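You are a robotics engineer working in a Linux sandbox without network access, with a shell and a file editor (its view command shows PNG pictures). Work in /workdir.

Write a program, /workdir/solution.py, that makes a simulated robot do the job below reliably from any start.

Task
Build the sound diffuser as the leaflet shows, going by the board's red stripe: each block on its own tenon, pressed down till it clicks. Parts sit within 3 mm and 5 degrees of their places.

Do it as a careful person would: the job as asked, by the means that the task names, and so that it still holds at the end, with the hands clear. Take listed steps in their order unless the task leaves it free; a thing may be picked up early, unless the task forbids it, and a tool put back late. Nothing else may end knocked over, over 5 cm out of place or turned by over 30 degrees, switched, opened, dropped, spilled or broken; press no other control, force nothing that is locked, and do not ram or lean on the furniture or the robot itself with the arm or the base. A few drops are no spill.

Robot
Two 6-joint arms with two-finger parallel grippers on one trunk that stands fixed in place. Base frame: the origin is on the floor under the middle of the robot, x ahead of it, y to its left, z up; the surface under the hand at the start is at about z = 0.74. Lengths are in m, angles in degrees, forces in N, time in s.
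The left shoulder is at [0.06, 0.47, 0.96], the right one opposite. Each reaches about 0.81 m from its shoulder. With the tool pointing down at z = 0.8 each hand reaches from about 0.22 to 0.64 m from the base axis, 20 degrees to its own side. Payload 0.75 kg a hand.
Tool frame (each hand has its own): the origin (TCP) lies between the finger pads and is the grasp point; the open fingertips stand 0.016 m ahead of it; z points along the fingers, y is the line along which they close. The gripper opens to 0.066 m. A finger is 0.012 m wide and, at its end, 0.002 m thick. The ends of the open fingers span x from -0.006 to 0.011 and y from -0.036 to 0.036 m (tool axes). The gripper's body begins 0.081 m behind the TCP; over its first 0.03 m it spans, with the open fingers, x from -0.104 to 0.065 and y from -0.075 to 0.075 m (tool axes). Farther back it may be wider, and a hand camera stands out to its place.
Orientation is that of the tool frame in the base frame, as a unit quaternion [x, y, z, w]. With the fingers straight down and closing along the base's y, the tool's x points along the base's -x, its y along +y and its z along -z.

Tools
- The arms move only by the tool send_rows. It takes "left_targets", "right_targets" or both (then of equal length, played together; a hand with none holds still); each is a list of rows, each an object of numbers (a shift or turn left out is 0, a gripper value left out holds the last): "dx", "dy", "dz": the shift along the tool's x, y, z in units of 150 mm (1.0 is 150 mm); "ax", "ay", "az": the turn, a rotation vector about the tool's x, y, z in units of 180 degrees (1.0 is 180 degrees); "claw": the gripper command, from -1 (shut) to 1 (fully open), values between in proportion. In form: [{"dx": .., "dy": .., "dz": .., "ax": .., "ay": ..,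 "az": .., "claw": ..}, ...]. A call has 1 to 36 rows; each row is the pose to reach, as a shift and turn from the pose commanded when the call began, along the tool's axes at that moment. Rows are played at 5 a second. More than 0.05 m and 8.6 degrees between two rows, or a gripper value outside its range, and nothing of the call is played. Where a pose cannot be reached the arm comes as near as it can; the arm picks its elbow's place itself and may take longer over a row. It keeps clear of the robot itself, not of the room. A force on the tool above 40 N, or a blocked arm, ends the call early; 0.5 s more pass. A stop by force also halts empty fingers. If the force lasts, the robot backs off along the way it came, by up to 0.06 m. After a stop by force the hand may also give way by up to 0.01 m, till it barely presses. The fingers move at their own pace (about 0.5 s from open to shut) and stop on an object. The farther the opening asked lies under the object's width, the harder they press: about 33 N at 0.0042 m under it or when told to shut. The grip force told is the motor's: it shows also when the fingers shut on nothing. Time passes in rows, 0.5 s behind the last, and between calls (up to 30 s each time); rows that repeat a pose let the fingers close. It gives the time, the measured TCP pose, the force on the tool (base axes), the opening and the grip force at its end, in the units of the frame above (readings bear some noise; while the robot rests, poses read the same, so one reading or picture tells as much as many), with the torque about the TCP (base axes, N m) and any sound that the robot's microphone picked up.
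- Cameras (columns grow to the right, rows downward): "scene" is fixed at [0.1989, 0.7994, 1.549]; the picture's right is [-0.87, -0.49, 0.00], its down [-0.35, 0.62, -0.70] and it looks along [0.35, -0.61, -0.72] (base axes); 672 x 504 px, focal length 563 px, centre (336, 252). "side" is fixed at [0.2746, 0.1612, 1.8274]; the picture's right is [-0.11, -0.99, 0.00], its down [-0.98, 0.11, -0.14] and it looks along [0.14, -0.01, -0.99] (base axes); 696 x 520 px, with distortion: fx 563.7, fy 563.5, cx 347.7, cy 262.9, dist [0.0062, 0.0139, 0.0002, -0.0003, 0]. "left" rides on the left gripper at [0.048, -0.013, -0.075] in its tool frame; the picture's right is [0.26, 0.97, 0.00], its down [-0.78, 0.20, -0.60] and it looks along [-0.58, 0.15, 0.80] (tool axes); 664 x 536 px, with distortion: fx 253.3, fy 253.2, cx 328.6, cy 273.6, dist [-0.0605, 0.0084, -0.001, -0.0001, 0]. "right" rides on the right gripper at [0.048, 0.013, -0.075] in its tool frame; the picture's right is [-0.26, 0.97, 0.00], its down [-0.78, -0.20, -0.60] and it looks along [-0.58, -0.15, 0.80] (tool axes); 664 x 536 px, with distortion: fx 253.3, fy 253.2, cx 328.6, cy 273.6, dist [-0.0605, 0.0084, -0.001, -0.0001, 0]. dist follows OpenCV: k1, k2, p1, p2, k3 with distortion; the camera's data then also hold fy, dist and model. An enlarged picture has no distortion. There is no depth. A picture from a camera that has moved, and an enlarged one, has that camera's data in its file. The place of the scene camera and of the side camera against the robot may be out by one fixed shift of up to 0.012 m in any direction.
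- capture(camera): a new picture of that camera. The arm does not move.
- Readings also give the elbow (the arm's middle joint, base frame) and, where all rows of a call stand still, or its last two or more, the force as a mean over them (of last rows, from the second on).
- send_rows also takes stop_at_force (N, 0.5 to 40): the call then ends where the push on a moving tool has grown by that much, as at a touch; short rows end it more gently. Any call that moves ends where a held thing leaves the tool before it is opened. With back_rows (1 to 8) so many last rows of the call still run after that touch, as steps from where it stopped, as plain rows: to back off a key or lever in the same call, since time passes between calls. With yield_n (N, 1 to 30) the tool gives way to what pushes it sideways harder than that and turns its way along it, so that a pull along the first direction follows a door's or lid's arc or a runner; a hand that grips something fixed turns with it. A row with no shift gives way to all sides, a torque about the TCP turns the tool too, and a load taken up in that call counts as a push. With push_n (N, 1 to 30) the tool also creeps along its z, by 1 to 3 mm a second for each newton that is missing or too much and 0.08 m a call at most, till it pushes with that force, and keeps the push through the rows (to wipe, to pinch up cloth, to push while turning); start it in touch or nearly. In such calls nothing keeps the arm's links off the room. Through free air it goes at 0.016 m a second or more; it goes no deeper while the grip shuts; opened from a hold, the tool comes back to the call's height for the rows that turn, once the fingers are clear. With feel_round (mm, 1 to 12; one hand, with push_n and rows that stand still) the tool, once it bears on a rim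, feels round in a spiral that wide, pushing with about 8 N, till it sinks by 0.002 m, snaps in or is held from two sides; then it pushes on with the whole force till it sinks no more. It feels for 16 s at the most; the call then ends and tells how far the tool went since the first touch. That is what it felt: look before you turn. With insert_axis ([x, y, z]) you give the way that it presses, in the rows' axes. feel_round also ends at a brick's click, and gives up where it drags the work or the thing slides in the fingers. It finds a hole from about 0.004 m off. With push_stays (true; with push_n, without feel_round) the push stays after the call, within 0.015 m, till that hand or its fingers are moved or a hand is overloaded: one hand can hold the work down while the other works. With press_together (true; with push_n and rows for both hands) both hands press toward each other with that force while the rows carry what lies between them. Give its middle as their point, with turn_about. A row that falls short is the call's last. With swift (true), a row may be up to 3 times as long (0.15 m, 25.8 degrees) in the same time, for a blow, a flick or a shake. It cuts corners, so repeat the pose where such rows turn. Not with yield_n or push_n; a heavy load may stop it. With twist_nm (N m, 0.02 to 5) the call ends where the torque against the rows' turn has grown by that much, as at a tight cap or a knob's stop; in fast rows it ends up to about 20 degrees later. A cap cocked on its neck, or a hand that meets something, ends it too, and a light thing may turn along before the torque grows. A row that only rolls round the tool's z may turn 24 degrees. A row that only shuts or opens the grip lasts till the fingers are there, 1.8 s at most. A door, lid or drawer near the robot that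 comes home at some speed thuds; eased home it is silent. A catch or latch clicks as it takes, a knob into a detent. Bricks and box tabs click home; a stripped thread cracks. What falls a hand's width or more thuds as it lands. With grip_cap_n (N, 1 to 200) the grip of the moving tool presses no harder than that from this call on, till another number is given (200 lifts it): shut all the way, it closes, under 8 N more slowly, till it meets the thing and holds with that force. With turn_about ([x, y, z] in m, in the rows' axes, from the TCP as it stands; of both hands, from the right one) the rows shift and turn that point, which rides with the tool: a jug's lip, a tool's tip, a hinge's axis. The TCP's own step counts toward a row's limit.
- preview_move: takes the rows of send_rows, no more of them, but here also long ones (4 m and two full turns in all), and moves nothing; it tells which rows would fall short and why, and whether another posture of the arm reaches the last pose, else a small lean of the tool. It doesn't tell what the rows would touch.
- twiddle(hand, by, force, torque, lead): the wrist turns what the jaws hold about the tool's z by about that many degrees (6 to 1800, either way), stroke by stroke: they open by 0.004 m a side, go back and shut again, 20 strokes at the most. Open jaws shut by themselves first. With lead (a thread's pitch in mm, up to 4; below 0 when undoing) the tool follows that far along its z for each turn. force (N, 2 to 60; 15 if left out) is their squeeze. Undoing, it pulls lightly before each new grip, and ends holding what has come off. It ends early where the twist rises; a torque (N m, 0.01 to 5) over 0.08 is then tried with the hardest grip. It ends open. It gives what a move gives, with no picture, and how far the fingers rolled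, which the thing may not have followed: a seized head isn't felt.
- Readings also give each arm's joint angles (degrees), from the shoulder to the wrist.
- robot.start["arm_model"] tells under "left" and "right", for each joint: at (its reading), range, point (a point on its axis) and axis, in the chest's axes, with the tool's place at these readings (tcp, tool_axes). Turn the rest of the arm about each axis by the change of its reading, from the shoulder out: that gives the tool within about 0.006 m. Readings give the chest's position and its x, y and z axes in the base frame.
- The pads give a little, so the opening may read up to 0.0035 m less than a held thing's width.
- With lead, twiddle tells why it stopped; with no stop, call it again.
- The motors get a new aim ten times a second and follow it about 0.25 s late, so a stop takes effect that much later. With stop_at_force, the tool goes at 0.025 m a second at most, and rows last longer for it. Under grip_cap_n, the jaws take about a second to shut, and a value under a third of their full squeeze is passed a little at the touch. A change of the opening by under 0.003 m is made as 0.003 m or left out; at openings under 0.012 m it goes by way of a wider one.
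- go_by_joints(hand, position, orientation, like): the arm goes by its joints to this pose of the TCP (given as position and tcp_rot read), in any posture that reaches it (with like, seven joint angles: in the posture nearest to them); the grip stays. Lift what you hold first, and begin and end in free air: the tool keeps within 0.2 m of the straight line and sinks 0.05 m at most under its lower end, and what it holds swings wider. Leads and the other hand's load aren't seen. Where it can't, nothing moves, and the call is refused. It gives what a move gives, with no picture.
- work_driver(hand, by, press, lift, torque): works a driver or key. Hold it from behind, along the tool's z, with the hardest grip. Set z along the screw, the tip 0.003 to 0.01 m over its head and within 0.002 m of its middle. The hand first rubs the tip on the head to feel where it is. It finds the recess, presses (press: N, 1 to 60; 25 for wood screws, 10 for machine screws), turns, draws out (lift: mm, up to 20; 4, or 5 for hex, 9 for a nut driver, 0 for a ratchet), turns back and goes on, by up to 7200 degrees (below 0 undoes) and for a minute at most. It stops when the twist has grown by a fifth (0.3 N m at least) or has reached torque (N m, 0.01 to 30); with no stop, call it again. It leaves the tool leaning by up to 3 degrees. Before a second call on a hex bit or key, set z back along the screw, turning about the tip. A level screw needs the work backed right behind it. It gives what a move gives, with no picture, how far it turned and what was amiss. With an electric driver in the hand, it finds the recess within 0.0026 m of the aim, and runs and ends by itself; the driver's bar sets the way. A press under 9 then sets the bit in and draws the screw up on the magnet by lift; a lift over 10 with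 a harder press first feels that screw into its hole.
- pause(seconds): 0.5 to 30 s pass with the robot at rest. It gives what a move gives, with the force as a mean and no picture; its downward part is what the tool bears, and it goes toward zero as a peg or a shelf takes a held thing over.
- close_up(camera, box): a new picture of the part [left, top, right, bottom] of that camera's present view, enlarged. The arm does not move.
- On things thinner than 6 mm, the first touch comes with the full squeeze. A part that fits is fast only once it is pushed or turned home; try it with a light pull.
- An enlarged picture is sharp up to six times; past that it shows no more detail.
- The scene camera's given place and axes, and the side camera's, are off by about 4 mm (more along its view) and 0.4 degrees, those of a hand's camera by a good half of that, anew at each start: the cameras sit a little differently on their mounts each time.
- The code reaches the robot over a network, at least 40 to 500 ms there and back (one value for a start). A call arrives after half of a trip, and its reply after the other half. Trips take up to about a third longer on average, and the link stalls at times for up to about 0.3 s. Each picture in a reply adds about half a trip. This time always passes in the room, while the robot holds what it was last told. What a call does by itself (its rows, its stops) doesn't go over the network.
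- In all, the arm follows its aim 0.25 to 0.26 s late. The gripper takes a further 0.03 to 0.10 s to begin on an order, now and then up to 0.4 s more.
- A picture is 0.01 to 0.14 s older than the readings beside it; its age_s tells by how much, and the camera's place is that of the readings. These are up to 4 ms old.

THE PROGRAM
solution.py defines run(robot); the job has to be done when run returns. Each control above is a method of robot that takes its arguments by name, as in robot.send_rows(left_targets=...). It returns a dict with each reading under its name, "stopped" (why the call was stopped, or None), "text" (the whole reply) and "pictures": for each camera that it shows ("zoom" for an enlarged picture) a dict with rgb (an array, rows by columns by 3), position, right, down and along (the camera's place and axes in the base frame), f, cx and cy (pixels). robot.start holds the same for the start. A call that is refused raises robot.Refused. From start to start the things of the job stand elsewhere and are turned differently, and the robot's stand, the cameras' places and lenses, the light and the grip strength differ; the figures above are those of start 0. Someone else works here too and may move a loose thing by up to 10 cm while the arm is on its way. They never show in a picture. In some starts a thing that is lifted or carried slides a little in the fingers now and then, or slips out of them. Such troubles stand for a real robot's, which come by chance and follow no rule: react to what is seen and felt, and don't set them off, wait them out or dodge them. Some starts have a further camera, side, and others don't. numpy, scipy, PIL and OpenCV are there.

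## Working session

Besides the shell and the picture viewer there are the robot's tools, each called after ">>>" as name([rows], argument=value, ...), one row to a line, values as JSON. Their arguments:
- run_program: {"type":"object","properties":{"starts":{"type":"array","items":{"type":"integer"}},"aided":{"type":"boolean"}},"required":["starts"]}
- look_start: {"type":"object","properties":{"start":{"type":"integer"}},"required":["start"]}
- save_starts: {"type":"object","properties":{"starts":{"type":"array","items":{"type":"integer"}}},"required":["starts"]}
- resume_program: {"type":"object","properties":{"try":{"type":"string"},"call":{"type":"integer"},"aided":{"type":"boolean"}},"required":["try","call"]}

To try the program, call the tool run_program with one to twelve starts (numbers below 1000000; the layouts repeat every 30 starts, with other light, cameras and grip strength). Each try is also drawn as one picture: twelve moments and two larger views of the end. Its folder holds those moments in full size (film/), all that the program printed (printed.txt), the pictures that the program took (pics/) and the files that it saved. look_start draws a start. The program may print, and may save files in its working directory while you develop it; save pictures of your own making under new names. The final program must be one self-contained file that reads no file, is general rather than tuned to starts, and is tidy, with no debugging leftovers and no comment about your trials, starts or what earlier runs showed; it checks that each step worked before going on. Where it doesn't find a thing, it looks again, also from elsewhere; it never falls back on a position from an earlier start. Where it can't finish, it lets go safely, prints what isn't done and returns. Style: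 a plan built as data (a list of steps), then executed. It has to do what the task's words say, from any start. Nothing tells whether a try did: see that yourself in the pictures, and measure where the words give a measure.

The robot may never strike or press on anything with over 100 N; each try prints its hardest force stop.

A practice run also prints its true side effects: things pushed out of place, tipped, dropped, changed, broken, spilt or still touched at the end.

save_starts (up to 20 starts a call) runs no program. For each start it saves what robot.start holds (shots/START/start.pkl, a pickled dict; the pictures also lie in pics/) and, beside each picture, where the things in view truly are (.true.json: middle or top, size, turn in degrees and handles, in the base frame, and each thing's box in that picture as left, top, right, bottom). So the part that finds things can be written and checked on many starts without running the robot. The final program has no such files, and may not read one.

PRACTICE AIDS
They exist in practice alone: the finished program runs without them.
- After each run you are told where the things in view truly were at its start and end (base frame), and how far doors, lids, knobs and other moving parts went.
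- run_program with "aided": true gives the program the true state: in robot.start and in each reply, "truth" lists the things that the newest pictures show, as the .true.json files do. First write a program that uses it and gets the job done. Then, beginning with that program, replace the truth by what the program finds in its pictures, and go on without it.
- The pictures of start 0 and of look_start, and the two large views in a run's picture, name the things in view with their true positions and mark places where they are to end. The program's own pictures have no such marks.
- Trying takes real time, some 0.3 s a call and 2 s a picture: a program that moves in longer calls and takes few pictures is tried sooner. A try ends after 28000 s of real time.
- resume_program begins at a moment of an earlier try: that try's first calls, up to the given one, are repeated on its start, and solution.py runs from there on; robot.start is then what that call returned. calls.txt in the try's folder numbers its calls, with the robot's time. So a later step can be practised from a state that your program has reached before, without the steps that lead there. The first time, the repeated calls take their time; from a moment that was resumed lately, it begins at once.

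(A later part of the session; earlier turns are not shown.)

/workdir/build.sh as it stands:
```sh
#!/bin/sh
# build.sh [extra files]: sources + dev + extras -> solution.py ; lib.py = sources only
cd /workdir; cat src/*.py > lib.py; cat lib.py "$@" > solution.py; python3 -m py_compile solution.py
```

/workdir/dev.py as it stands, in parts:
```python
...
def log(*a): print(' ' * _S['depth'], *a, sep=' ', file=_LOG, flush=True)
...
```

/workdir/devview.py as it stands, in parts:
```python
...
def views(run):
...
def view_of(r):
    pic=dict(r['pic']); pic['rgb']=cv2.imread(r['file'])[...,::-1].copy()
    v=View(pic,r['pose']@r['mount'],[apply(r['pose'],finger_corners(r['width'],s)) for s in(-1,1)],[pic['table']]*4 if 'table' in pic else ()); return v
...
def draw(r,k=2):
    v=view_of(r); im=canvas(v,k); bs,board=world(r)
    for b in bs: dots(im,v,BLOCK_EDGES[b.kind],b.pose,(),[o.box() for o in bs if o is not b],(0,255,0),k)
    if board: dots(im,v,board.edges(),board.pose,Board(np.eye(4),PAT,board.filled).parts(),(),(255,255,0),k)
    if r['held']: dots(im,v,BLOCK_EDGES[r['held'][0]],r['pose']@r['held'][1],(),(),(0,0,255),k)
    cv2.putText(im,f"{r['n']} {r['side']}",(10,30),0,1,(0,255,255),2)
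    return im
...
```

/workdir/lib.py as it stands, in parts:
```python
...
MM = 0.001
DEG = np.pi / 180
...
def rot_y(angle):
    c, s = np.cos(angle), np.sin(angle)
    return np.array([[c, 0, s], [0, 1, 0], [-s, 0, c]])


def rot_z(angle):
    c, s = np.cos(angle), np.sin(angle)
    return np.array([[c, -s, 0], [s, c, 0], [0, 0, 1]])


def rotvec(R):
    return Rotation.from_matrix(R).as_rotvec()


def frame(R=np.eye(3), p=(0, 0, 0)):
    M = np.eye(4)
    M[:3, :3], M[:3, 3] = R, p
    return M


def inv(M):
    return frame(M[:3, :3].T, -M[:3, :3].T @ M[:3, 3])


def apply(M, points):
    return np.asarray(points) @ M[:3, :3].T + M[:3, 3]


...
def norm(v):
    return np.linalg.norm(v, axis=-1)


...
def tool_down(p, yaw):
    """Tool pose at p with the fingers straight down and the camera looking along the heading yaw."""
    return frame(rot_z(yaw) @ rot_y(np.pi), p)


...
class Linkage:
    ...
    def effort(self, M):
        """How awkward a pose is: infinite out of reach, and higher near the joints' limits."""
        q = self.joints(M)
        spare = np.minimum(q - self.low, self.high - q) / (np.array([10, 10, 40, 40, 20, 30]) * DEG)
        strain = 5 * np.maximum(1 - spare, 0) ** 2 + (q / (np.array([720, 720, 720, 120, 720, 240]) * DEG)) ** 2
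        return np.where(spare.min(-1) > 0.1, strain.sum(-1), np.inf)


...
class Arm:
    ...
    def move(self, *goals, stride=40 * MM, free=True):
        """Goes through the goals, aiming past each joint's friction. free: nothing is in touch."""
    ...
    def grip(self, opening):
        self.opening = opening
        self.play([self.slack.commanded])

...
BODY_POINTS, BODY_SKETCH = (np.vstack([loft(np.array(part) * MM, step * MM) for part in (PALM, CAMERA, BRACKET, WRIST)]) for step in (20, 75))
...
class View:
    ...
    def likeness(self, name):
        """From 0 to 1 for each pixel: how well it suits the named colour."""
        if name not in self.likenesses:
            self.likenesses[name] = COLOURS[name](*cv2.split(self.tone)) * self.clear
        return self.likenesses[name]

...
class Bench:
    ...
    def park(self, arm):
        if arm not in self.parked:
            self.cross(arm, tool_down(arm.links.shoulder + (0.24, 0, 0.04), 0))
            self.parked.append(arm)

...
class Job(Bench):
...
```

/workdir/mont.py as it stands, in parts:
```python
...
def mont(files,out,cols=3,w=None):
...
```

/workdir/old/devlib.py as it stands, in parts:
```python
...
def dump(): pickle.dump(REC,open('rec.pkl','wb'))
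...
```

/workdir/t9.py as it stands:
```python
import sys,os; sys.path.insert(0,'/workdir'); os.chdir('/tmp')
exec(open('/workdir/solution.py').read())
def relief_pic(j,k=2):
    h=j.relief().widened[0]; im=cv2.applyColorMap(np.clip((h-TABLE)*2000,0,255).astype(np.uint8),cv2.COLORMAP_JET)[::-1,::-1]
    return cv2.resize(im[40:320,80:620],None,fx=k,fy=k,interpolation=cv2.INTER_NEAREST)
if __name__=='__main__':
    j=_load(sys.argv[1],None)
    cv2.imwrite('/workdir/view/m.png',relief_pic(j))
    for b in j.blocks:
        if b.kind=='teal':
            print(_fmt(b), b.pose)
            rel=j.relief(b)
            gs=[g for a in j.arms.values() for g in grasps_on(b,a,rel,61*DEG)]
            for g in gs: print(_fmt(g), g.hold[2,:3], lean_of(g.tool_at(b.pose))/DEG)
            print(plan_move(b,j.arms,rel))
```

```bash
cd /workdir && sed -n 195,216p runs/021_start49/log.txt | cut -c1-200; sed -n 155,162p runs/021_start49/calls.txt | cut -c1-400; sed -n 349,353p runs/021_start52/calls.txt | cut -c1-400; python3 - <<'EOF'
from devview import *
V=views('021_start52'); W=views('021_start49')
print([n for n in V if 345<n<356],[n for n in W if 150<n<164])
mont([draw(V[348]),draw(V[350]),draw(W[160]),draw(W[162])],'/workdir/view/m.png',2,600)
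EOF
```

```text
    move l [[225.4, 97.8, 812.2] y81.0 t179.8] off[4.2, -8.0, 11.7, -1.9, -0.7, -0.2] F[-0.0, 3.0, -9.0] w34.4 #146
      gauge -> [[3.5, 0.7, 14.6] y-179.9 t179.8] before0.79 sup0.79 fits1 
      follow_board -> <Fit [[311.4, 162.6, 761.8] y170.9 t0.5] sup0.78 seen972> 
     sight_seat -> ([[225.5, 97.9, 789.2] y81.1 t179.7], [ -3.97   8.58 -34.43   1.74   0.79   0.21]) 
    move l [[225.5, 97.9, 810.2] y81.1 t179.7] off[2.5, -5.4, 7.5, -1.6, -0.7, 0.0] F[1.0, -1.0, 4.0] w34.4 #148
      gauge -> [[3.5, 0.7, 14.6] y-179.9 t179.8] before0.77 sup0.78 fits1 
      follow_board -> <Fit [[311.4, 162.5, 761.9] y170.9 t0.4] sup0.79 seen957> 
     sight_seat -> ([[225.4, 98.0, 789.2] y81.0 t179.8], [ -2.63   5.69 -28.6    1.44   0.59  -0.09]) 
    move l [[225.4, 98.0, 810.2] y81.0 t179.8] off[1.5, -3.6, 6.1, -0.9, -0.3, 0.0] F[1.0, -0.0, 3.0] w34.4 #150
      gauge -> [[3.5, 0.7, 14.6] y-179.9 t179.8] before0.76 sup0.76 fits1 
      follow_board -> <Fit [[311.2, 162.5, 761.8] y170.9 t0.4] sup0.78 seen946> 
     sight_seat -> ([[225.3, 97.9, 789.1] y81.0 t179.8], [ -1.56   3.4  -27.09   0.88   0.37  -0.08]) 
    move l [[225.3, 97.9, 810.1] y81.0 t179.8] off[1.4, -2.8, 4.6, -0.7, -0.3, 0.1] F[0.0, 3.0, 3.0] w34.4 #152
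      gauge -> [[3.5, 0.7, 14.6] y-179.9 t179.8] before0.74 sup0.73 fits1 
      follow_board -> <Fit [[311.3, 162.3, 761.8] y170.9 t0.5] sup0.78 seen951> 
     sight_seat -> ([[225.3, 97.7, 789.2] y81.0 t179.7], [ -1.14   2.64 -25.42   0.6    0.29  -0.07]) 
    move l [[225.0, 99.8, 804.2] y81.0 t179.7] off[1.5, -4.5, 4.7, -1.0, -0.4, 0.0] F[1.0, -2.0, 5.0] w34.4 #154
    move l [[224.6, 101.4, 795.2] y81.0 t179.7] off[1.5, -3.8, 3.4, -1.0, -0.5, 0.0] F[0.0, -5.0, 5.0] w34.4 #155
    bear 9 F [-3.0, 4.0, 3.0] z 797.5
    bear 9 F [-3.0, 5.0, 3.0] z 797.4
    bear 9 F [-3.0, 4.0, 5.0] z 797.4
    move l [[225.3, 97.7, 812.2] y81.0 t179.7] off[5.0, -10.0, 14.5, -2.4, -0.8, 0.2] F[-1.0, 4.0, -8.0] w34.4 #159
155 224.4 s send_rows
156 225.3 s send_rows
157 226.4 s send_rows
158 227.5 s send_rows
159 228.8 s send_rows
160 229.0 s capture
161 230.4 s send_rows
162 230.6 s capture
349 445.1 s send_rows
350 445.1 s capture
351 445.9 s send_rows
352 447.4 s send_rows
353 448.7 s send_rows
[348, 350] [151, 153, 160, 162]
```

View /workdir/view/m.png

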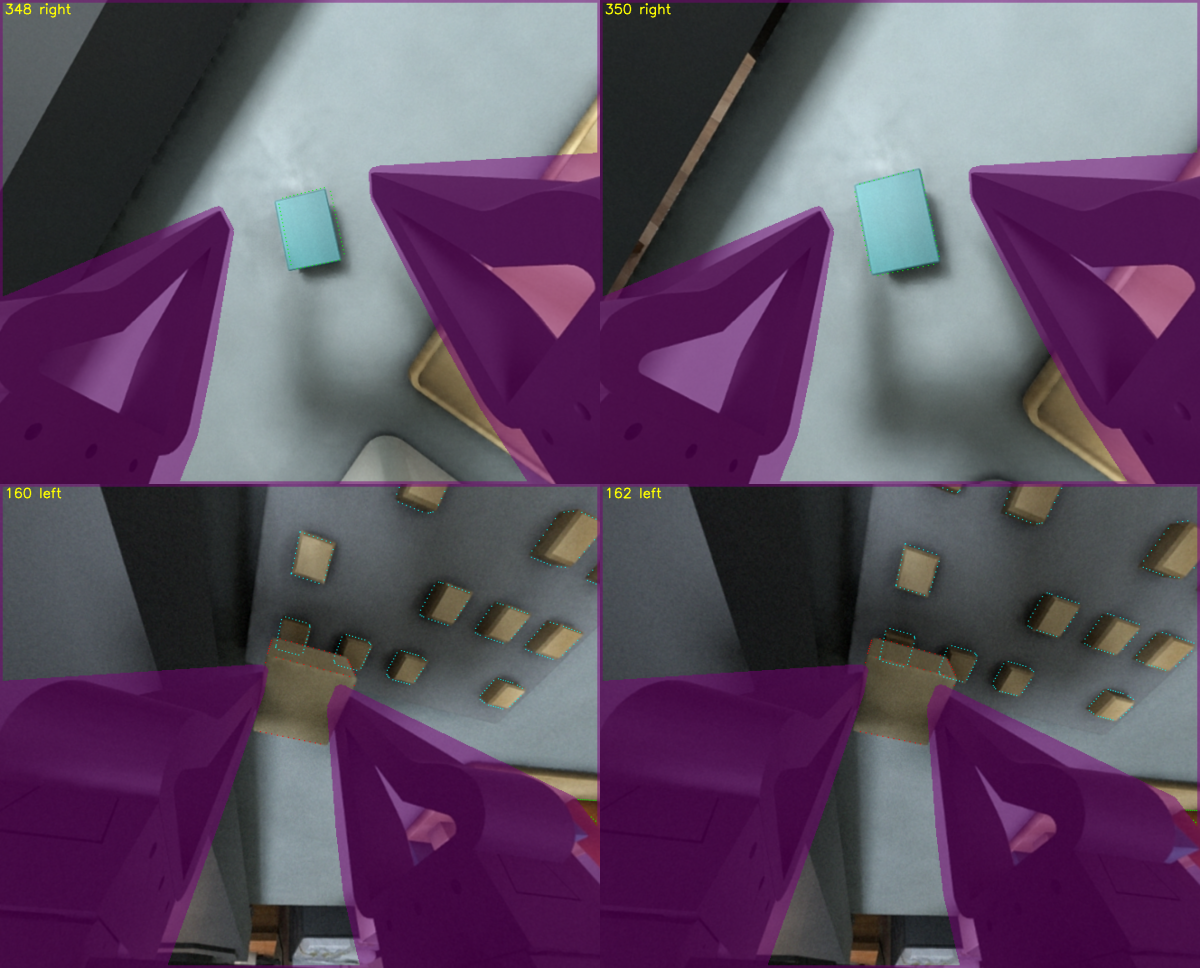

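```bash
cd /workdir && grep -n "move l\|!!\|pick(\|seat_block(\|draw_board(" runs/021_start49/log.txt | sed -n 28,75p | cut -c1-170; python3 - <<'EOF'
from devview import *
V=views('021_start52'); r=V[350]
P=apply(r['pose'],BODY_POINTS); print(r['pose'], r['q']/DEG)
i=np.argsort(P[:,0])[:3]; print(P[i].round(3).tolist(),BODY_POINTS[i]/MM)
i=np.argsort(P[:,2])[:3]; print(P[i].round(3).tolist(),BODY_POINTS[i]/MM)
EOF
```

```text
64:    move l [[320.7, 123.6, 1007.9] y125.2 t180.0] off[-0.8, 1.5, 1.2, -0.1, -0.1, -0.1] F[-8.0, 13.0, -6.0] w65.9 #48
70:   move l [[333.8, 177.3, 831.5] y169.6 t180.0] off[-0.1, -0.7, 0.1, -0.2, -0.1, -0.6] F[2.0, -4.0, 6.0] w65.9 #50
72:   move l [[331.6, 176.1, 806.6] y169.4 t179.8] off[0.8, -1.0, 0.9, -0.0, -0.1, -0.1] F[3.0, -2.0, 6.0] w31.8 #53
74:   move l [[331.2, 175.7, 799.5] y169.3 t179.8] off[0.8, -0.5, 0.4, -0.0, -0.2, -0.2] F[3.0, -3.0, 5.0] w31.8 #55
75:   move l [[331.2, 175.7, 781.5] y169.3 t179.8] off[0.3, -0.5, 0.3, -0.0, -0.2, -0.1] F[3.0, -2.0, 4.0] w31.8 #56
76:   move l [[321.2, 235.7, 781.5] y169.3 t179.8] off[-0.5, -4.1, -0.2, -0.8, -0.1, 0.1] F[8.0, -12.0, -5.0] w15.9 #58
77:   move l [[320.8, 231.6, 781.2] y169.4 t179.0] off[-0.1, 0.1, -0.0, -0.0, -0.0, 0.0] F[1.0, -2.0, -0.0] w15.9 #59
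78:   move l [[320.8, 231.7, 821.2] y169.4 t179.0] off[0.3, 0.3, -0.4, 0.3, 0.1, 0.0] F[-1.0, 2.0, -9.0] w31.8 #61
80:    move l [[321.1, 232.1, 820.8] y169.5 t179.3] off[0.1, -0.2, 0.2, -0.0, -0.0, -0.1] F[-1.0, 1.0, -2.0] w31.8 #62
81:    move l [[307.1, 177.9, 1007.9] y128.2 t180.0] off[-1.1, 2.0, 1.8, -0.2, -0.1, -0.1] F[0.0, 2.0, -8.0] w65.9 #64
85: draw_board() #65 t91
87:   move l [[310.3, 180.0, 1007.9] y128.8 t180.0] off[-0.2, 0.5, 1.6, -0.1, -0.1, -0.1] F[-8.0, 8.0, -4.0] w65.9 #66
92:  move l [[291.4, 203.2, 953.8] y128.7 t170.0] off[-1.0, 1.7, -0.1, 0.4, 0.1, -0.4] F[8.0, -11.0, 2.0] w65.9 #68
94:  move l [[299.2, 171.3, 922.0] y-156.4 t180.0] off[-1.4, 1.4, 0.1, 0.0, 0.1, -0.5] F[-7.0, 10.0, -0.0] w65.9 #70
96:  move l [[318.5, 154.9, 921.4] y53.9 t180.0] off[-0.7, -0.2, -0.4, 0.0, 0.0, -0.1] F[-9.0, 12.0, -2.0] w65.9 #72
98:  move l [[291.6, 204.3, 878.5] y128.9 t155.0] off[0.1, 0.8, -0.0, 0.2, 0.3, -0.5] F[9.0, -11.0, -2.0] w65.9 #74
99:  move l [[291.6, 204.3, 874.2] y128.9 t155.0] off[-0.4, 0.3, 0.5, 0.0, -0.1, -0.2] F[2.0, -2.0, 7.0] w65.9 #75
101:  move l [[300.0, 469.8, 999.8] y180.0 t180.0] off[0.8, -0.6, -0.5, 0.1, -0.2, -0.4] F[-10.0, -2.0, -7.0] w65.9 #77
113:  move l [[283.0, 586.9, 984.7] y-155.3 t180.0] off[0.7, -0.3, 1.6, 0.2, -0.2, -0.1] F[-8.0, -7.0, -4.0] w65.9 #88
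116:  move l [[454.4, 589.7, 984.7] y-165.0 t180.0] off[-0.4, 0.0, 0.4, 0.0, -0.3, -0.1] F[-15.0, -3.0, -5.0] w65.9 #90
119:  move l [[586.8, 587.1, 982.8] y-168.9 t175.0] off[-1.4, -2.6, -0.8, 0.1, 0.1, -0.3] F[-24.0, -5.0, -7.0] w65.9 #92
122:  move l [[295.9, 347.9, 984.7] y149.8 t180.0] off[-0.4, -2.4, -1.1, 0.2, 0.3, 0.2] F[12.0, -6.0, 1.0] w65.9 #94
125:  move l [[462.5, 346.7, 984.7] y161.2 t180.0] off[1.6, -1.9, -0.8, 0.2, 0.2, -0.5] F[-15.0, 4.0, -5.0] w65.9 #96
128:  move l [[593.0, 350.5, 982.8] y166.0 t175.0] off[2.3, 1.5, 0.6, 0.2, 0.1, -0.2] F[-26.0, 6.0, -8.0] w65.9 #98
131:  move l [[304.8, 97.7, 984.7] y121.6 t180.0] off[0.7, 1.0, -2.2, -0.3, -0.3, -0.1] F[-8.0, 15.0, -6.0] w65.9 #100
134:  move l [[456.6, 111.2, 982.8] y136.4 t175.0] off[1.6, 1.1, 0.7, -0.1, -0.2, -0.0] F[-18.0, 17.0, -7.0] w65.9 #102
137:  move l [[557.7, 139.7, 967.5] y145.2 t160.0] off[1.0, -2.1, 0.8, 0.0, -0.3, 0.0] F[-19.0, 13.0, -5.0] w65.9 #104
140:  move l [[300.0, 469.8, 999.8] y180.0 t180.0] off[-1.4, 0.8, 1.1, -0.0, 0.1, 0.2] F[11.0, -3.0, 3.0] w65.9 #106
151:  pick(<cream [0.456, 0.49, 0.756] tilt0 m0.78 e1>, <G left skew0 cost0.0>) #112 t173
153:   move l [[459.2, 489.7, 841.0] y-178.4 t180.0] off[0.3, 0.1, 0.8, -0.0, -0.3, -0.0] F[-12.0, -2.0, 3.0] w65.9 #114
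156:   move l [[456.1, 488.8, 797.1] y-178.3 t179.8] off[-2.4, 0.5, 0.0, 0.0, -0.0, -0.1] F[3.0, 0.0, 5.0] w65.9 #117
157:   move l [[456.2, 488.2, 768.3] y-178.5 t179.9] off[0.6, 1.0, -0.7, 0.2, -0.3, 0.1] F[-11.0, -0.0, 5.0] w57.0 #120
158:   move l [[457.1, 489.0, 807.2] y-178.3 t179.7] off[1.8, 0.0, -0.1, -0.0, -0.1, 0.1] F[-3.0, 1.0, -8.0] w34.4 #122
160:  seat_block((0, 4)) #122 t188
161:   move l [[226.3, 99.6, 821.3] y81.0 t180.0] off[-1.5, -1.4, -0.8, -0.2, 0.1, 0.3] F[-5.0, 14.0, 1.0] w34.4 #123
166:    move l [[225.5, 97.8, 804.2] y81.0 t179.8] off[-1.3, 0.6, -1.8, 0.4, 0.2, 0.1] F[-3.0, 4.0, 3.0] w34.4 #125
167:    move l [[226.0, 97.5, 795.2] y81.0 t179.8] off[-1.0, -0.3, 4.6, 0.0, 0.0, 0.1] F[1.0, -4.0, 5.0] w34.4 #126
175:    move l [[225.5, 97.8, 812.2] y81.0 t179.8] off[4.3, -5.7, 10.3, -1.2, -0.6, 0.2] F[-2.0, 2.0, -9.0] w34.4 #134
179:    move l [[225.5, 97.9, 810.3] y81.0 t179.7] off[3.2, -7.2, 8.7, -1.5, -0.4, -0.4] F[2.0, -3.0, 4.0] w34.4 #136
183:    move l [[225.4, 97.7, 810.2] y81.0 t179.8] off[2.8, -1.9, 4.2, -0.6, -0.5, 0.1] F[2.0, -5.0, 4.0] w34.4 #138
187:    move l [[225.4, 97.9, 810.3] y81.0 t179.8] off[2.3, -1.3, 3.5, -0.5, -0.5, 0.1] F[1.0, -3.0, 4.0] w34.4 #140
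191:    move l [[225.9, 97.6, 804.2] y81.0 t179.8] off[2.1, -1.9, 3.4, -0.5, -0.4, 0.1] F[-2.0, 8.0, 3.0] w34.4 #142
192:    move l [[224.9, 98.5, 795.2] y81.0 t179.8] off[2.7, -2.4, 3.4, -0.6, -0.4, 0.1] F[1.0, -4.0, 11.0] w34.4 #143
195:    move l [[225.4, 97.8, 812.2] y81.0 t179.8] off[4.2, -8.0, 11.7, -1.9, -0.7, -0.2] F[-0.0, 3.0, -9.0] w34.4 #146
199:    move l [[225.5, 97.9, 810.2] y81.1 t179.7] off[2.5, -5.4, 7.5, -1.6, -0.7, 0.0] F[1.0, -1.0, 4.0] w34.4 #148
203:    move l [[225.4, 98.0, 810.2] y81.0 t179.8] off[1.5, -3.6, 6.1, -0.9, -0.3, 0.0] F[1.0, -0.0, 3.0] w34.4 #150
207:    move l [[225.3, 97.9, 810.1] y81.0 t179.8] off[1.4, -2.8, 4.6, -0.7, -0.3, 0.1] F[0.0, 3.0, 3.0] w34.4 #152
211:    move l [[225.0, 99.8, 804.2] y81.0 t179.7] off[1.5, -4.5, 4.7, -1.0, -0.4, 0.0] F[1.0, -2.0, 5.0] w34.4 #154
[[-0.55  0.71 -0.45  0.32]
 [ 0.54  0.71  0.46 -0.18]
 [ 0.64  0.01 -0.77  0.8 ]
 [ 0.    0.    0.    1.  ]] [ 30.24  31.23 108.87  44.98  60.62  42.03]
[[0.282, -0.247, 0.879], [0.29, -0.255, 0.892], [0.29, -0.192, 0.899]] [[ 30.  -75.  -76. ]
 [ 30.  -75.  -93.5]
 [ 68.  -30.  -70. ]]
[[0.391, -0.288, 0.798], [0.404, -0.275, 0.798], [0.417, -0.262, 0.798]] [[-104.    -28.    -81.  ]
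 [-104.     -9.33  -81.  ]
 [-104.      9.33  -81.  ]]
```

```bash
cd /workdir && cp exp.py old/exp_drop.py && cat > exp.py <<'EOF'

def experiment(robot):
    job = Job(robot); arm = job.arms['left']
    def rows(*Ms):
        out = []
        for M in Ms:
            D = inv(arm.slack.commanded) @ M
            out.append(dict(zip(("dx", "dy", "dz", "ax", "ay", "az"), np.r_[D[:3, 3] / .15, rotvec(D[:3, :3]) / np.pi].tolist())))
        return out
    job.park(job.arms['right'])
    arm.move(tool_down((.3, .1, .95), -99 * DEG))
    for y in (.1, .3, -.05):
      for yaw in (-90, 0):
        for x in (.25, .225, .2, .175):
            zs = np.arange(.93, .75, -.01)
            r = robot.preview_move(left_targets=rows(*(tool_down((x, y, z), yaw * DEG) for z in zs)))
            log(x, y, yaw, {k: v for k, v in r.items() if k not in ('text', 'pictures')} if x == .25 and y == .1 else '', r['text'][:500])
    M = tool_down((.215, .1, .9), -99 * DEG)
    arm.move(M)
    for z in (.85, .82, .8, .79, .85):
        M[2, 3] = z
        real = robot.send_rows
        class Spy:
            def send_rows(s, **k):
                r = real(**k); log(list(r), r['text'][:900]); return r
        arm.robot = Spy(); arm.move(M, free=False)
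EOF
./build.sh dev.py exp.py; ls runs/021_start52/*.z; python3 t9.py /workdir/runs/021_start52/$(cd runs/021_start52; ls ck_3[0-3]*.z | tail -1) >/dev/null
```

```text
runs/021_start52/ck_111.z
runs/021_start52/ck_138.z
runs/021_start52/ck_166.z
runs/021_start52/ck_212.z
runs/021_start52/ck_259.z
runs/021_start52/ck_269.z
runs/021_start52/ck_295.z
runs/021_start52/ck_325.z
runs/021_start52/ck_364.z
runs/021_start52/ck_412.z
runs/021_start52/ck_459.z
runs/021_start52/ck_489.z
runs/021_start52/ck_567.z
runs/021_start52/ck_613.z
runs/021_start52/ck_657.z
runs/021_start52/ck_83.z
```

View /workdir/view/m.png

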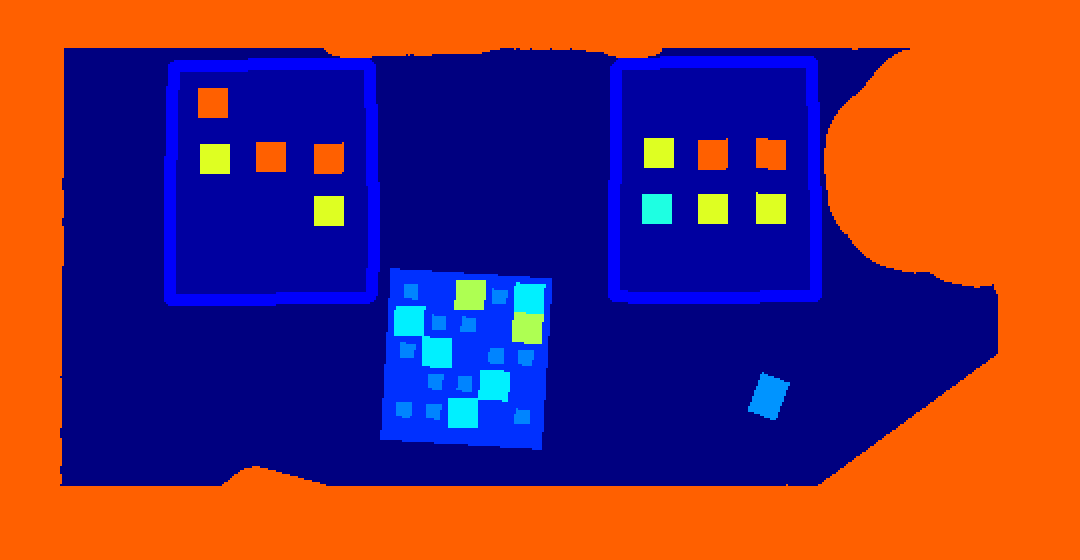

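>>> run_program(starts=[49], aided=true)

```text
start 49: the program ran to its end; ended at 18 s after 32 calls; force stops 0; side effects: none; picture: runs/022_start49/film.png
truly, at the start (base frame, m): diffuser board middle [0.551, 0.138, 0.756], turned 169.0 degrees; low block middle [0.455, 0.48, 0.756], turned -89.0 degrees; low block middle [0.458, -0.076, 0.756], turned -92.0 degrees; low block middle [0.457, 0.405, 0.756], turned -89.0 degrees; low block middle [0.455, -0.148, 0.756], turned -92.0 degrees; low block middle [0.459, 0.334, 0.756], turned -89.0 degrees; short block middle [0.44, -0.207, 0.761], turned -15.0 degrees; short block middle [0.522, 0.48, 0.768], turned -89.0 degrees; short block middle [0.525, -0.081, 0.768], turned -92.0 degrees; short block middle [0.524, 0.409, 0.768], turned -89.0 degrees; medium block middle [0.522, -0.15, 0.78], turned -92.0 degrees; medium block middle [0.526, 0.337, 0.78], turned -89.0 degrees; medium block middle [0.519, -0.223, 0.78], turned -92.0 degrees; medium block middle [0.589, 0.481, 0.78], turned -89.0 degrees; medium block middle [0.592, -0.084, 0.78], turned -92.0 degrees; tall block middle [0.591, 0.41, 0.792], turned -89.0 degrees
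truly, at the end (base frame, m): diffuser board middle [0.551, 0.138, 0.756], turned 169.0 degrees; low block middle [0.455, 0.48, 0.756], turned -89.0 degrees; low block middle [0.458, -0.076, 0.756], turned -92.0 degrees; low block middle [0.457, 0.405, 0.756], turned -89.0 degrees; low block middle [0.455, -0.148, 0.756], turned -92.0 degrees; low block middle [0.459, 0.334, 0.756], turned -89.0 degrees; short block middle [0.44, -0.207, 0.761], turned -15.0 degrees; short block middle [0.522, 0.48, 0.768], turned -89.0 degrees; short block middle [0.525, -0.081, 0.768], turned -92.0 degrees; short block middle [0.524, 0.409, 0.768], turned -89.0 degrees; medium block middle [0.522, -0.15, 0.78], turned -92.0 degrees; medium block middle [0.526, 0.337, 0.78], turned -89.0 degrees; medium block middle [0.519, -0.223, 0.78], turned -92.0 degrees; medium block middle [0.589, 0.481, 0.78], turned -89.0 degrees; medium block middle [0.592, -0.084, 0.78], turned -92.0 degrees; tall block middle [0.591, 0.41, 0.792], turned -89.0 degrees
```

```bash
cd /workdir && cut -c1-1100 runs/022_start49/log.txt | head -90
```

```text
 move r [[300.0, -470.2, 999.8] y180.0 t180.0] off[-1.1, 0.3, -1.1, -0.1, -0.0, 0.0] F[11.0, 1.0, 4.0] w65.9 #1
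 move l [[300.0, 100.0, 950.0] y81.0 t180.0] off[0.1, 0.3, -1.4, 0.1, 0.1, -0.0] F[8.0, -10.0, -1.0] w65.9 #2
 0.25 0.1 -90 {'stopped': None, 'left hand would fall short': "row 18, 19 (row 18: the arm would meet the robot's body; short by 0.005 m and 0.0 degrees; no clear posture reaches the last pose from here; it does with the tool turned by [0.0, 15.0, 0.0] degrees about the base axes)", 'truth': [{'name': 'diffuser board', 'centre': [0.551, 0.138, 0.756], 'size': [0.2, 0.212, 0.033], 'yaw': 169.0, 'tilt': 0, 'foot_top_z': [0.74, 0.773]}, {'name': 'low block', 'centre': [0.455, 0.48, 0.756], 'size': [0.035, 0.035, 0.024], 'yaw': -89.0, 'tilt': 0, 'foot_top_z': [0.744, 0.768]}, {'name': 'low block', 'centre': [0.458, -0.076, 0.756], 'size': [0.035, 0.035, 0.024], 'yaw': -92.0, 'tilt': 0, 'foot_top_z': [0.744, 0.768]}, {'name': 'low block', 'centre': [0.457, 0.405, 0.756], 'size': [0.035, 0.035, 0.024], 'yaw': -89.0, 'tilt': 0, 'foot_top_z': [0.744, 0.768]}, {'name': 'low block', 'centre': [0.455, -0.148, 0.756], 'size': [0.035, 0.035, 0.024], 'yaw': -92.0, 'tilt': 0, 'foot_top_z': [0.744, 0.768]}, {'name': 'low block', 'centre': [0.459, 0.334, 0.756], 'size': [0.035, 0.035, 0.024], 'yaw': 
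 0.225 0.1 -90  left hand would fall short: row 12, 13, 14, 15, 16, 17, 18, 19 (row 12: the arm would meet the robot's body; short by 0.005 m and 0.0 degrees; no clear posture reaches the last pose from here; it does with the tool turned by [0.0, 15.0, 0.0] degrees about the base axes)
 0.2 0.1 -90  left hand would fall short: row 9, 10, 11, 12, 13, 14, 15, 16, 17, 18, 19 (row 9: the arm would meet the robot's body; short by 0.005 m and 0.0 degrees; no clear posture reaches the last pose from here)
 0.175 0.1 -90  left hand would fall short: row 9, 10, 11, 12, 13, 14, 15, 16, 17, 18, 19 (row 9: the arm would meet the robot's body; short by 0.005 m and 0.0 degrees; no clear posture reaches the last pose from here)
 0.25 0.1 0 {'stopped': None, 'every row is in reach': '', 'truth': [{'name': 'diffuser board', 'centre': [0.551, 0.138, 0.756], 'size': [0.2, 0.212, 0.033], 'yaw': 169.0, 'tilt': 0, 'foot_top_z': [0.74, 0.773]}, {'name': 'low block', 'centre': [0.455, 0.48, 0.756], 'size': [0.035, 0.035, 0.024], 'yaw': -89.0, 'tilt': 0, 'foot_top_z': [0.744, 0.768]}, {'name': 'low block', 'centre': [0.458, -0.076, 0.756], 'size': [0.035, 0.035, 0.024], 'yaw': -92.0, 'tilt': 0, 'foot_top_z': [0.744, 0.768]}, {'name': 'low block', 'centre': [0.457, 0.405, 0.756], 'size': [0.035, 0.035, 0.024], 'yaw': -89.0, 'tilt': 0, 'foot_top_z': [0.744, 0.768]}, {'name': 'low block', 'centre': [0.455, -0.148, 0.756], 'size': [0.035, 0.035, 0.024], 'yaw': -92.0, 'tilt': 0, 'foot_top_z': [0.744, 0.768]}, {'name': 'low block', 'centre': [0.459, 0.334, 0.756], 'size': [0.035, 0.035, 0.024], 'yaw': -89.0, 'tilt': 0, 'foot_top_z': [0.744, 0.768]}, {'name': 'short block', 'centre': [0.44, -0.207, 0.761], 'size': [0.035, 0.035, 0.048], 'yaw': -15.0, 'tilt': 90, 'foot_top_z': [0.744, 0.779]}, {'name':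 'short block', 'centre
 0.225 0.1 0  left hand would fall short: row 18, 19 (row 18: the arm would meet the robot's body; short by 0.007 m and 0.0 degrees; no clear posture reaches the last pose from here; it does with the tool turned by [-11.0, 11.0, 0.0] degrees about the base axes)
 0.2 0.1 0  left hand would fall short: row 15, 16, 17, 18, 19 (row 15: the arm would meet the robot's body; short by 0.006 m and 0.0 degrees; no clear posture reaches the last pose from here; it does with the tool turned by [0.0, 30.0, 0.0] degrees about the base axes)
 0.175 0.1 0  left hand would fall short: row 9, 10, 11, 12, 13, 14, 15, 16, 17, 18, 19 (row 9: the arm would meet the robot's body; short by 0.005 m and 0.0 degrees; no clear posture reaches the last pose from here)
 0.25 0.3 -90  left hand would fall short: row 18, 19 (row 18: the arm would meet the robot's body; short by 0.004 m and 0.0 degrees; no clear posture reaches the last pose from here; it does with the tool turned by [0.0, 15.0, 0.0] degrees about the base axes)
 0.225 0.3 -90  left hand would fall short: row 12, 13, 14, 15, 16, 17, 18, 19 (row 12: the arm would meet the robot's body; short by 0.005 m and 0.0 degrees; no clear posture reaches the last pose from here; it does with the tool turned by [0.0, 30.0, 0.0] degrees about the base axes)
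 0.2 0.3 -90  left hand would fall short: row 9, 10, 11, 12, 13, 14, 15, 16, 17, 18, 19 (row 9: the arm would meet the robot's body; short by 0.004 m and 0.0 degrees; no clear posture reaches the last pose from here)
 0.175 0.3 -90  left hand would fall short: row 9, 10, 11, 12, 13, 14, 15, 16, 17, 18, 19 (row 9: the arm would meet the robot's body; short by 0.004 m and 0.0 degrees; no clear posture reaches the last pose from here)
 0.25 0.3 0  every row is in reach
 0.225 0.3 0  left hand would fall short: row 18, 19 (row 18: the arm would meet the robot's body; short by 0.007 m and 0.0 degrees; no clear posture reaches the last pose from here; it does with the tool turned by [-11.0, 11.0, 0.0] degrees about the base axes)
 0.2 0.3 0  left hand would fall short: row 15, 16, 17, 18, 19 (row 15: the arm would meet the robot's body; short by 0.005 m and 0.0 degrees; no clear posture reaches the last pose from here; it does with the tool turned by [0.0, 30.0, 0.0] degrees about the base axes)
 0.175 0.3 0  left hand would fall short: row 9, 10, 11, 12, 13, 14, 15, 16, 17, 18, 19 (row 9: the arm would meet the robot's body; short by 0.004 m and 0.0 degrees; no clear posture reaches the last pose from here)
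 0.25 -0.05 -90  left hand would fall short: row 18, 19 (row 18: the arm would meet the robot's body; short by 0.006 m and 0.0 degrees; no clear posture reaches the last pose from here; it does with the tool turned by [-11.0, 11.0, 0.0] degrees about the base axes)
 0.225 -0.05 -90  left hand would fall short: row 12, 13, 14, 15, 16, 17, 18, 19 (row 12: the arm would meet the robot's body; short by 0.006 m and 0.0 degrees; no clear posture reaches the last pose from here; it does with the tool turned by [0.0, 15.0, 0.0] degrees about the base axes)
 0.2 -0.05 -90  left hand would fall short: row 9, 10, 11, 12, 13, 14, 15, 16, 17, 18, 19 (row 9: the arm would meet the robot's body; short by 0.006 m and 0.0 degrees; no clear posture reaches the last pose from here)
 0.175 -0.05 -90  left hand would fall short: row 9, 10, 11, 12, 13, 14, 15, 16, 17, 18, 19 (row 9: the arm would meet the robot's body; short by 0.005 m and 0.0 degrees; no clear posture reaches the last pose from here)
 0.25 -0.05 0  every row is in reach
 0.225 -0.05 0  left hand would fall short: row 18, 19 (row 18: the arm would meet the robot's body; short by 0.009 m and 0.0 degrees; no clear posture reaches the last pose from here; it does with the tool turned by [-11.0, 11.0, 0.0] degrees about the base axes)
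 0.2 -0.05 0  left hand would fall short: row 15, 16, 17, 18, 19 (row 15: the arm would meet the robot's body; short by 0.008 m and 0.0 degrees; no clear posture reaches the last pose from here)
 0.175 -0.05 0  left hand would fall short: row 9, 10, 11, 12, 13, 14, 15, 16, 17, 18, 19 (row 9: the arm would meet the robot's body; short by 0.005 m and 0.0 degrees; no clear posture reaches the last pose from here)
 move l [[215.0, 100.0, 900.0] y81.0 t180.0] off[-2.3, -0.1, -2.6, 0.3, 0.1, 0.2] F[6.0, -15.0, -1.0] w65.9 #27
 ['stopped', 'text', 'clock', 'left_position', 'left_tcp_rot', 'left_ft_force', 'left_wrist_torque', 'left_grip_width', 'left_finger_force', 'left_joint angles', 'left_elbow', 'right_position', 'right_tcp_rot', 'right_ft_force', 'right_wrist_torque', 'right_grip_width', 'right_finger_force', 'right_joint angles', 'right_elbow', "left joints allow a turn about the tool's z of", 'chest position', 'chest axes', 'truth', 'pictures'] clock: 13.6
left_position: [0.2158, 0.1036, 0.8465]
left_tcp_rot: [0.762, 0.647, 0.001, -0.004]
left_ft_force: [0.7, -3.2, 6.0]
left_wrist_torque: [0.28, 0.11, 0.09]
left_grip_width: 0.0659
left_finger_force: 0.0
left_joint angles: [66.9, 19.7, 0.0, 106.3, 0.1, 54.6, -32.4]
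left_elbow: [0.1221, 0.3251, 1.2223]
right_position: [0.2981, -0.4701, 0.9985]
right_tcp_rot: [0.0, 1.0, -0.001, 0.0]
right_ft_force: [2.8, 1.5, -1.3]
right_wrist_torque: [0.04, 0.05, -0.01]
right_grip_width: 0.0659
right_finger_force: 0.1
right_joint angles: [0.1, -21.6, 0.0, 123.7, -0.1, 78.0, 0.0]
right_elbow: [0.0049, -0.47, 1.2609]
left joints allow a turn about the tool's z of: [140.0, -200.0]
chest position: [-0.0, -0.0002, 0.9598]
chest axes: [[1.0, 0.0, 0.0], [0.0, 1.0, 0.0], [0.0, 0.0, 1.0]]
 move l [[215.0, 100.0, 850.0] y81.0 t180.0] off[0.8, 3.6, -3.5, 0.5, 0.3, -0.3] F[1.0, -3.0, 6.0] w65.9 #28
 ['stopped', 'text', 'clock', 'left_position', 'left_tcp_rot', 'left_ft_force', 'left_wrist_torque', 'left_grip_width', 'left_finger_force', 'left_joint angles', 'left_elbow', 'left hand out of reach, approached as far as the arm can', 'right_position', 'right_tcp_rot', 'right_ft_force', 'right_wrist_torque', 'right_grip_width', 'right_finger_force', 'right_joint angles', 'right_elbow', "left joints allow a turn about the tool's z of", 'chest position', 'chest axes', 'truth', 'pictures'] clock: 14.5
left_position: [0.2157, 0.1029, 0.8404]
left_tcp_rot: [0.762, 0.647, 0.0, -0.004]
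left_ft_force: [1.2, -2.8, 5.6]
left_wrist_torque: [0.28, 0.12, 0.02]
left_grip_width: 0.0659
left_finger_force: 0.1
left_joint angles: [66.9, 20.5, 0.0, 106.4, 0.1, 53.6, -32.4]
left_elbow: [0.1229, 0.322, 1.22]
left hand out of reach, approached as far as the arm can: row 1 (row 1: the arm would meet the robot's body; short by 0.024 m and 0.0 degrees)
right_position: [0.2981, -0.4701, 0.9985]
right_tcp_rot: [0.0, 1.0, -0.001, 0.0]
right_ft_force: [3.0, 0.2, -0.9]
right_wrist_torque: [0.0, 0.05, -0.05]
right_grip_width: 0.0659
right_finger_force: 0.1
right_joint angles: [0.1, -21.6, 0.0, 123.7, -0.1, 78.0, 0.0]
right_elbow: [0.0049, -0.47, 1.2609]
left joints allow a turn about the tool's z of: [140.0, -10.0]
chest position: [-0.0, -0.0002, 0.9598]
chest axes: [[1.0, 0.0, 0.0], [0.0, 1.0, 0.0],
 move l [[215.0, 100.0, 820.0] y81.0 t180.0] off[0.8, 2.8, 20.3, 0.4, 0.3, -0.3] F[1.0, -3.0, 6.0] w65.9 #29
 ['stopped', 'text', 'clock', 'left_position', 'left_tcp_rot', 'left_ft_force', 'left_wrist_torque', 'left_grip_width', 'left_finger_force', 'left_joint angles', 'left_elbow', 'left hand out of reach, approached as far as the arm can', 'right_position', 'right_tcp_rot', 'right_ft_force', 'right_wrist_torque', 'right_grip_width', 'right_finger_force', 'right_joint angles', 'right_elbow', "left joints allow a turn about the tool's z of", 'chest position', 'chest axes', 'truth', 'pictures'] clock: 15.6
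left_position: [0.216, 0.1043, 0.8389]
left_tcp_rot: [0.762, 0.647, 0.0, -0.005]
left_ft_force: [1.0, -4.9, 5.2]
left_wrist_torque: [0.28, 0.2, 0.07]
left_grip_width: 0.0659
left_finger_force: 0.0
left_joint angles: [66.9, 20.5, 0.0, 106.8, 0.1, 53.3, -32.5]
left_elbow: [0.1229, 0.322, 1.22]
left hand out of reach, approached as far as the arm can: row 2 (row 2: the arm would meet the robot's body; short by 0.018 m and 0.0 degrees)
right_position: [0.2981, -0.4701, 0.9986]
right_tcp_rot: [0.0, 1.0, -0.001, 0.0]
right_ft_force: [3.0, 0.2, 0.4]
right_wrist_torque: [0.04, 0.01, 0.0]
right_grip_width: 0.0659
right_finger_force: 0.1
right_joint angles: [0.0, -21.6, 0.0, 123.7, -0.1, 78.0, 0.0]
right_elbow: [0.0049, -0.47, 1.2609]
left joints allow a turn about the tool's z of: [140.0, -10.0]
chest position: [-0.0, -0.0002, 0.9598]
```

```bash
cd /workdir && cat > exp.py <<'EOF'

def experiment(robot):
    import re
    job = Job(robot); arm = job.arms['left']
    def rows(*Ms):
        out = []
        for M in Ms:
            D = inv(arm.slack.commanded) @ M
            out.append(dict(zip(("dx", "dy", "dz", "ax", "ay", "az"), np.r_[D[:3, 3] / .15, rotvec(D[:3, :3]) / np.pi].tolist())))
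        return out
    job.park(job.arms['right'])
    arm.move(tool_down((.3, .2, .97), -45 * DEG))
    rng = np.random.default_rng(0); out = []
    for opening in (.066, .04):
      arm.grip(opening); n = 0
      while n < 130:
        x, y, yaw, lean = rng.uniform(.18, .3), rng.uniform(-.05, .35), rng.uniform(-180, 180), rng.choice([0, 0, 0, 10, -10, 20, -20, 40, -40])
        R = rot_z(yaw * DEG) @ rot_y(np.pi - lean * DEG)
        Ms = np.array([frame(R, (x, y, z)) for z in np.arange(.93, .755, -.005)])[:35]
        if arm.links.effort(Ms).max() == np.inf: continue
        r = robot.preview_move(left_targets=rows(*Ms)); n += 1
        m = re.search(r"\(row (\d+): ([^;]*);", r['text'])
        out.append((opening, Ms, m and int(m[1]), m and m[2]))
    pickle.dump(out, open('stand.pkl', 'wb'))
EOF
./build.sh dev.py exp.py; python3 - <<'EOF'
from devview import *
ims=[]
for run in ('021_start52','021_start48','021_start57'):
    V=views(run)
    r=min((r for r in V.values() if r['side']=='right'),key=lambda r:norm(r['pose'][:3,3]-(.46,-.19,.98)))
    v=view_of(r); ims+=[v.rgb[:400,:,::-1],cv2.cvtColor((v.likeness('table')[:400]*255).astype(np.uint8),cv2.COLOR_GRAY2BGR)]
mont(ims,'/workdir/view/m.png',2,600)
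EOF
```

```text
(no output)
```

View /workdir/view/m.png

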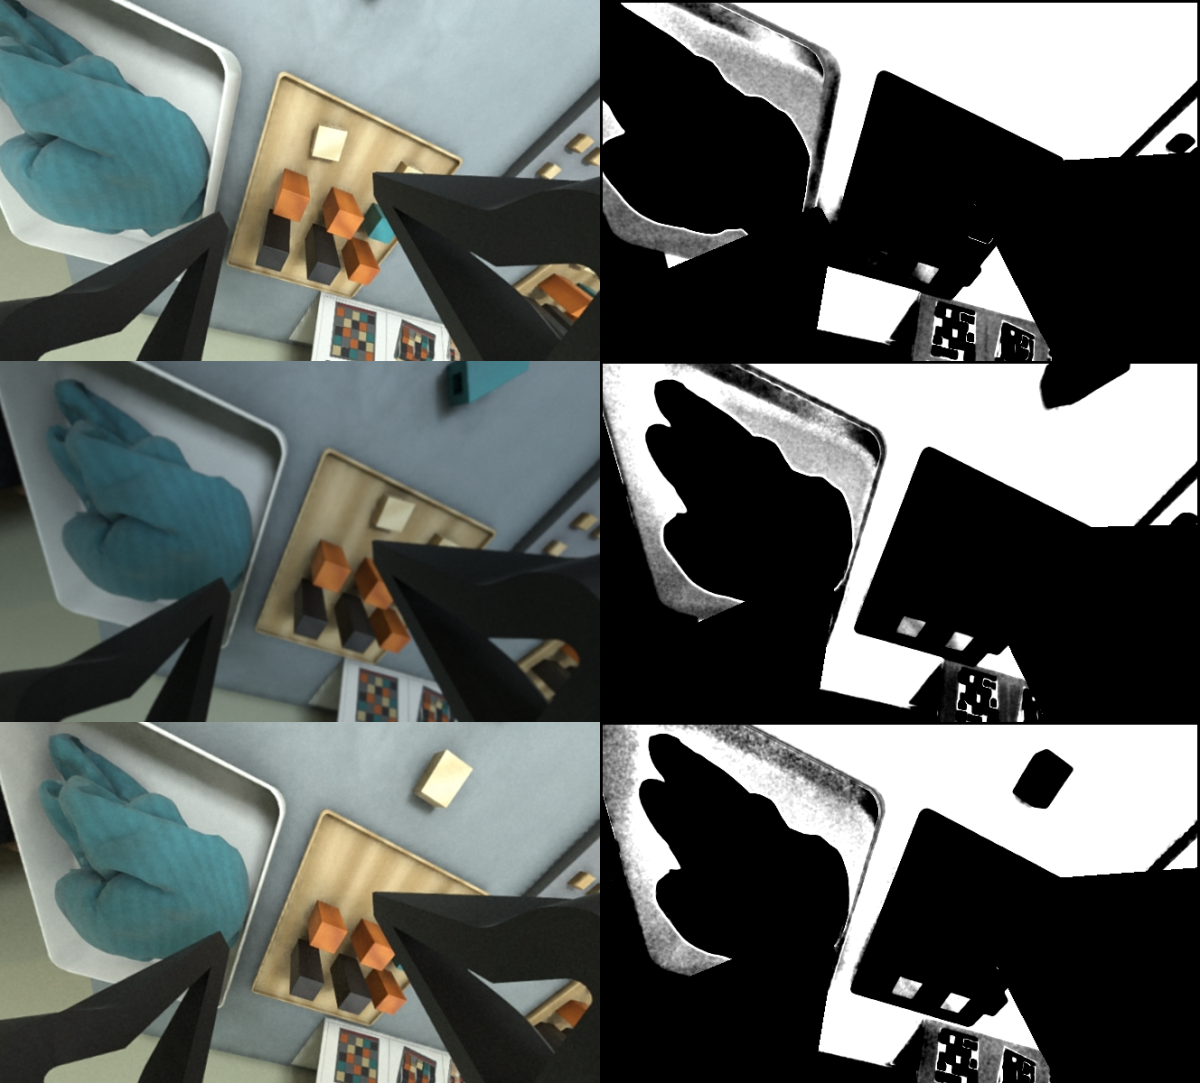

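>>> run_program(starts=[49], aided=true)

```text
start 49: the program ran to its end; ended at 57 s after 264 calls; force stops 0; side effects: none; picture: runs/023_start49/film.png
truly, at the start (base frame, m): diffuser board middle [0.551, 0.138, 0.756], turned 169.0 degrees; low block middle [0.455, 0.48, 0.756], turned -89.0 degrees; low block middle [0.458, -0.076, 0.756], turned -92.0 degrees; low block middle [0.457, 0.405, 0.756], turned -89.0 degrees; low block middle [0.455, -0.148, 0.756], turned -92.0 degrees; low block middle [0.459, 0.334, 0.756], turned -89.0 degrees; short block middle [0.44, -0.207, 0.761], turned -15.0 degrees; short block middle [0.522, 0.48, 0.768], turned -89.0 degrees; short block middle [0.525, -0.081, 0.768], turned -92.0 degrees; short block middle [0.524, 0.409, 0.768], turned -89.0 degrees; medium block middle [0.522, -0.15, 0.78], turned -92.0 degrees; medium block middle [0.526, 0.337, 0.78], turned -89.0 degrees; medium block middle [0.519, -0.223, 0.78], turned -92.0 degrees; medium block middle [0.589, 0.481, 0.78], turned -89.0 degrees; medium block middle [0.592, -0.084, 0.78], turned -92.0 degrees; tall block middle [0.591, 0.41, 0.792], turned -89.0 degrees
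truly, at the end (base frame, m): diffuser board middle [0.551, 0.138, 0.756], turned 169.0 degrees; low block middle [0.455, 0.48, 0.756], turned -89.0 degrees; low block middle [0.458, -0.076, 0.756], turned -92.0 degrees; low block middle [0.457, 0.405, 0.756], turned -89.0 degrees; low block middle [0.455, -0.148, 0.756], turned -92.0 degrees; low block middle [0.459, 0.334, 0.756], turned -89.0 degrees; short block middle [0.44, -0.207, 0.761], turned -15.0 degrees; short block middle [0.522, 0.48, 0.768], turned -89.0 degrees; short block middle [0.525, -0.081, 0.768], turned -92.0 degrees; short block middle [0.524, 0.409, 0.768], turned -89.0 degrees; medium block middle [0.522, -0.15, 0.78], turned -92.0 degrees; medium block middle [0.526, 0.337, 0.78], turned -89.0 degrees; medium block middle [0.519, -0.223, 0.78], turned -92.0 degrees; medium block middle [0.589, 0.481, 0.78], turned -89.0 degrees; medium block middle [0.592, -0.084, 0.78], turned -92.0 degrees; tall block middle [0.591, 0.41, 0.792], turned -89.0 degrees
```

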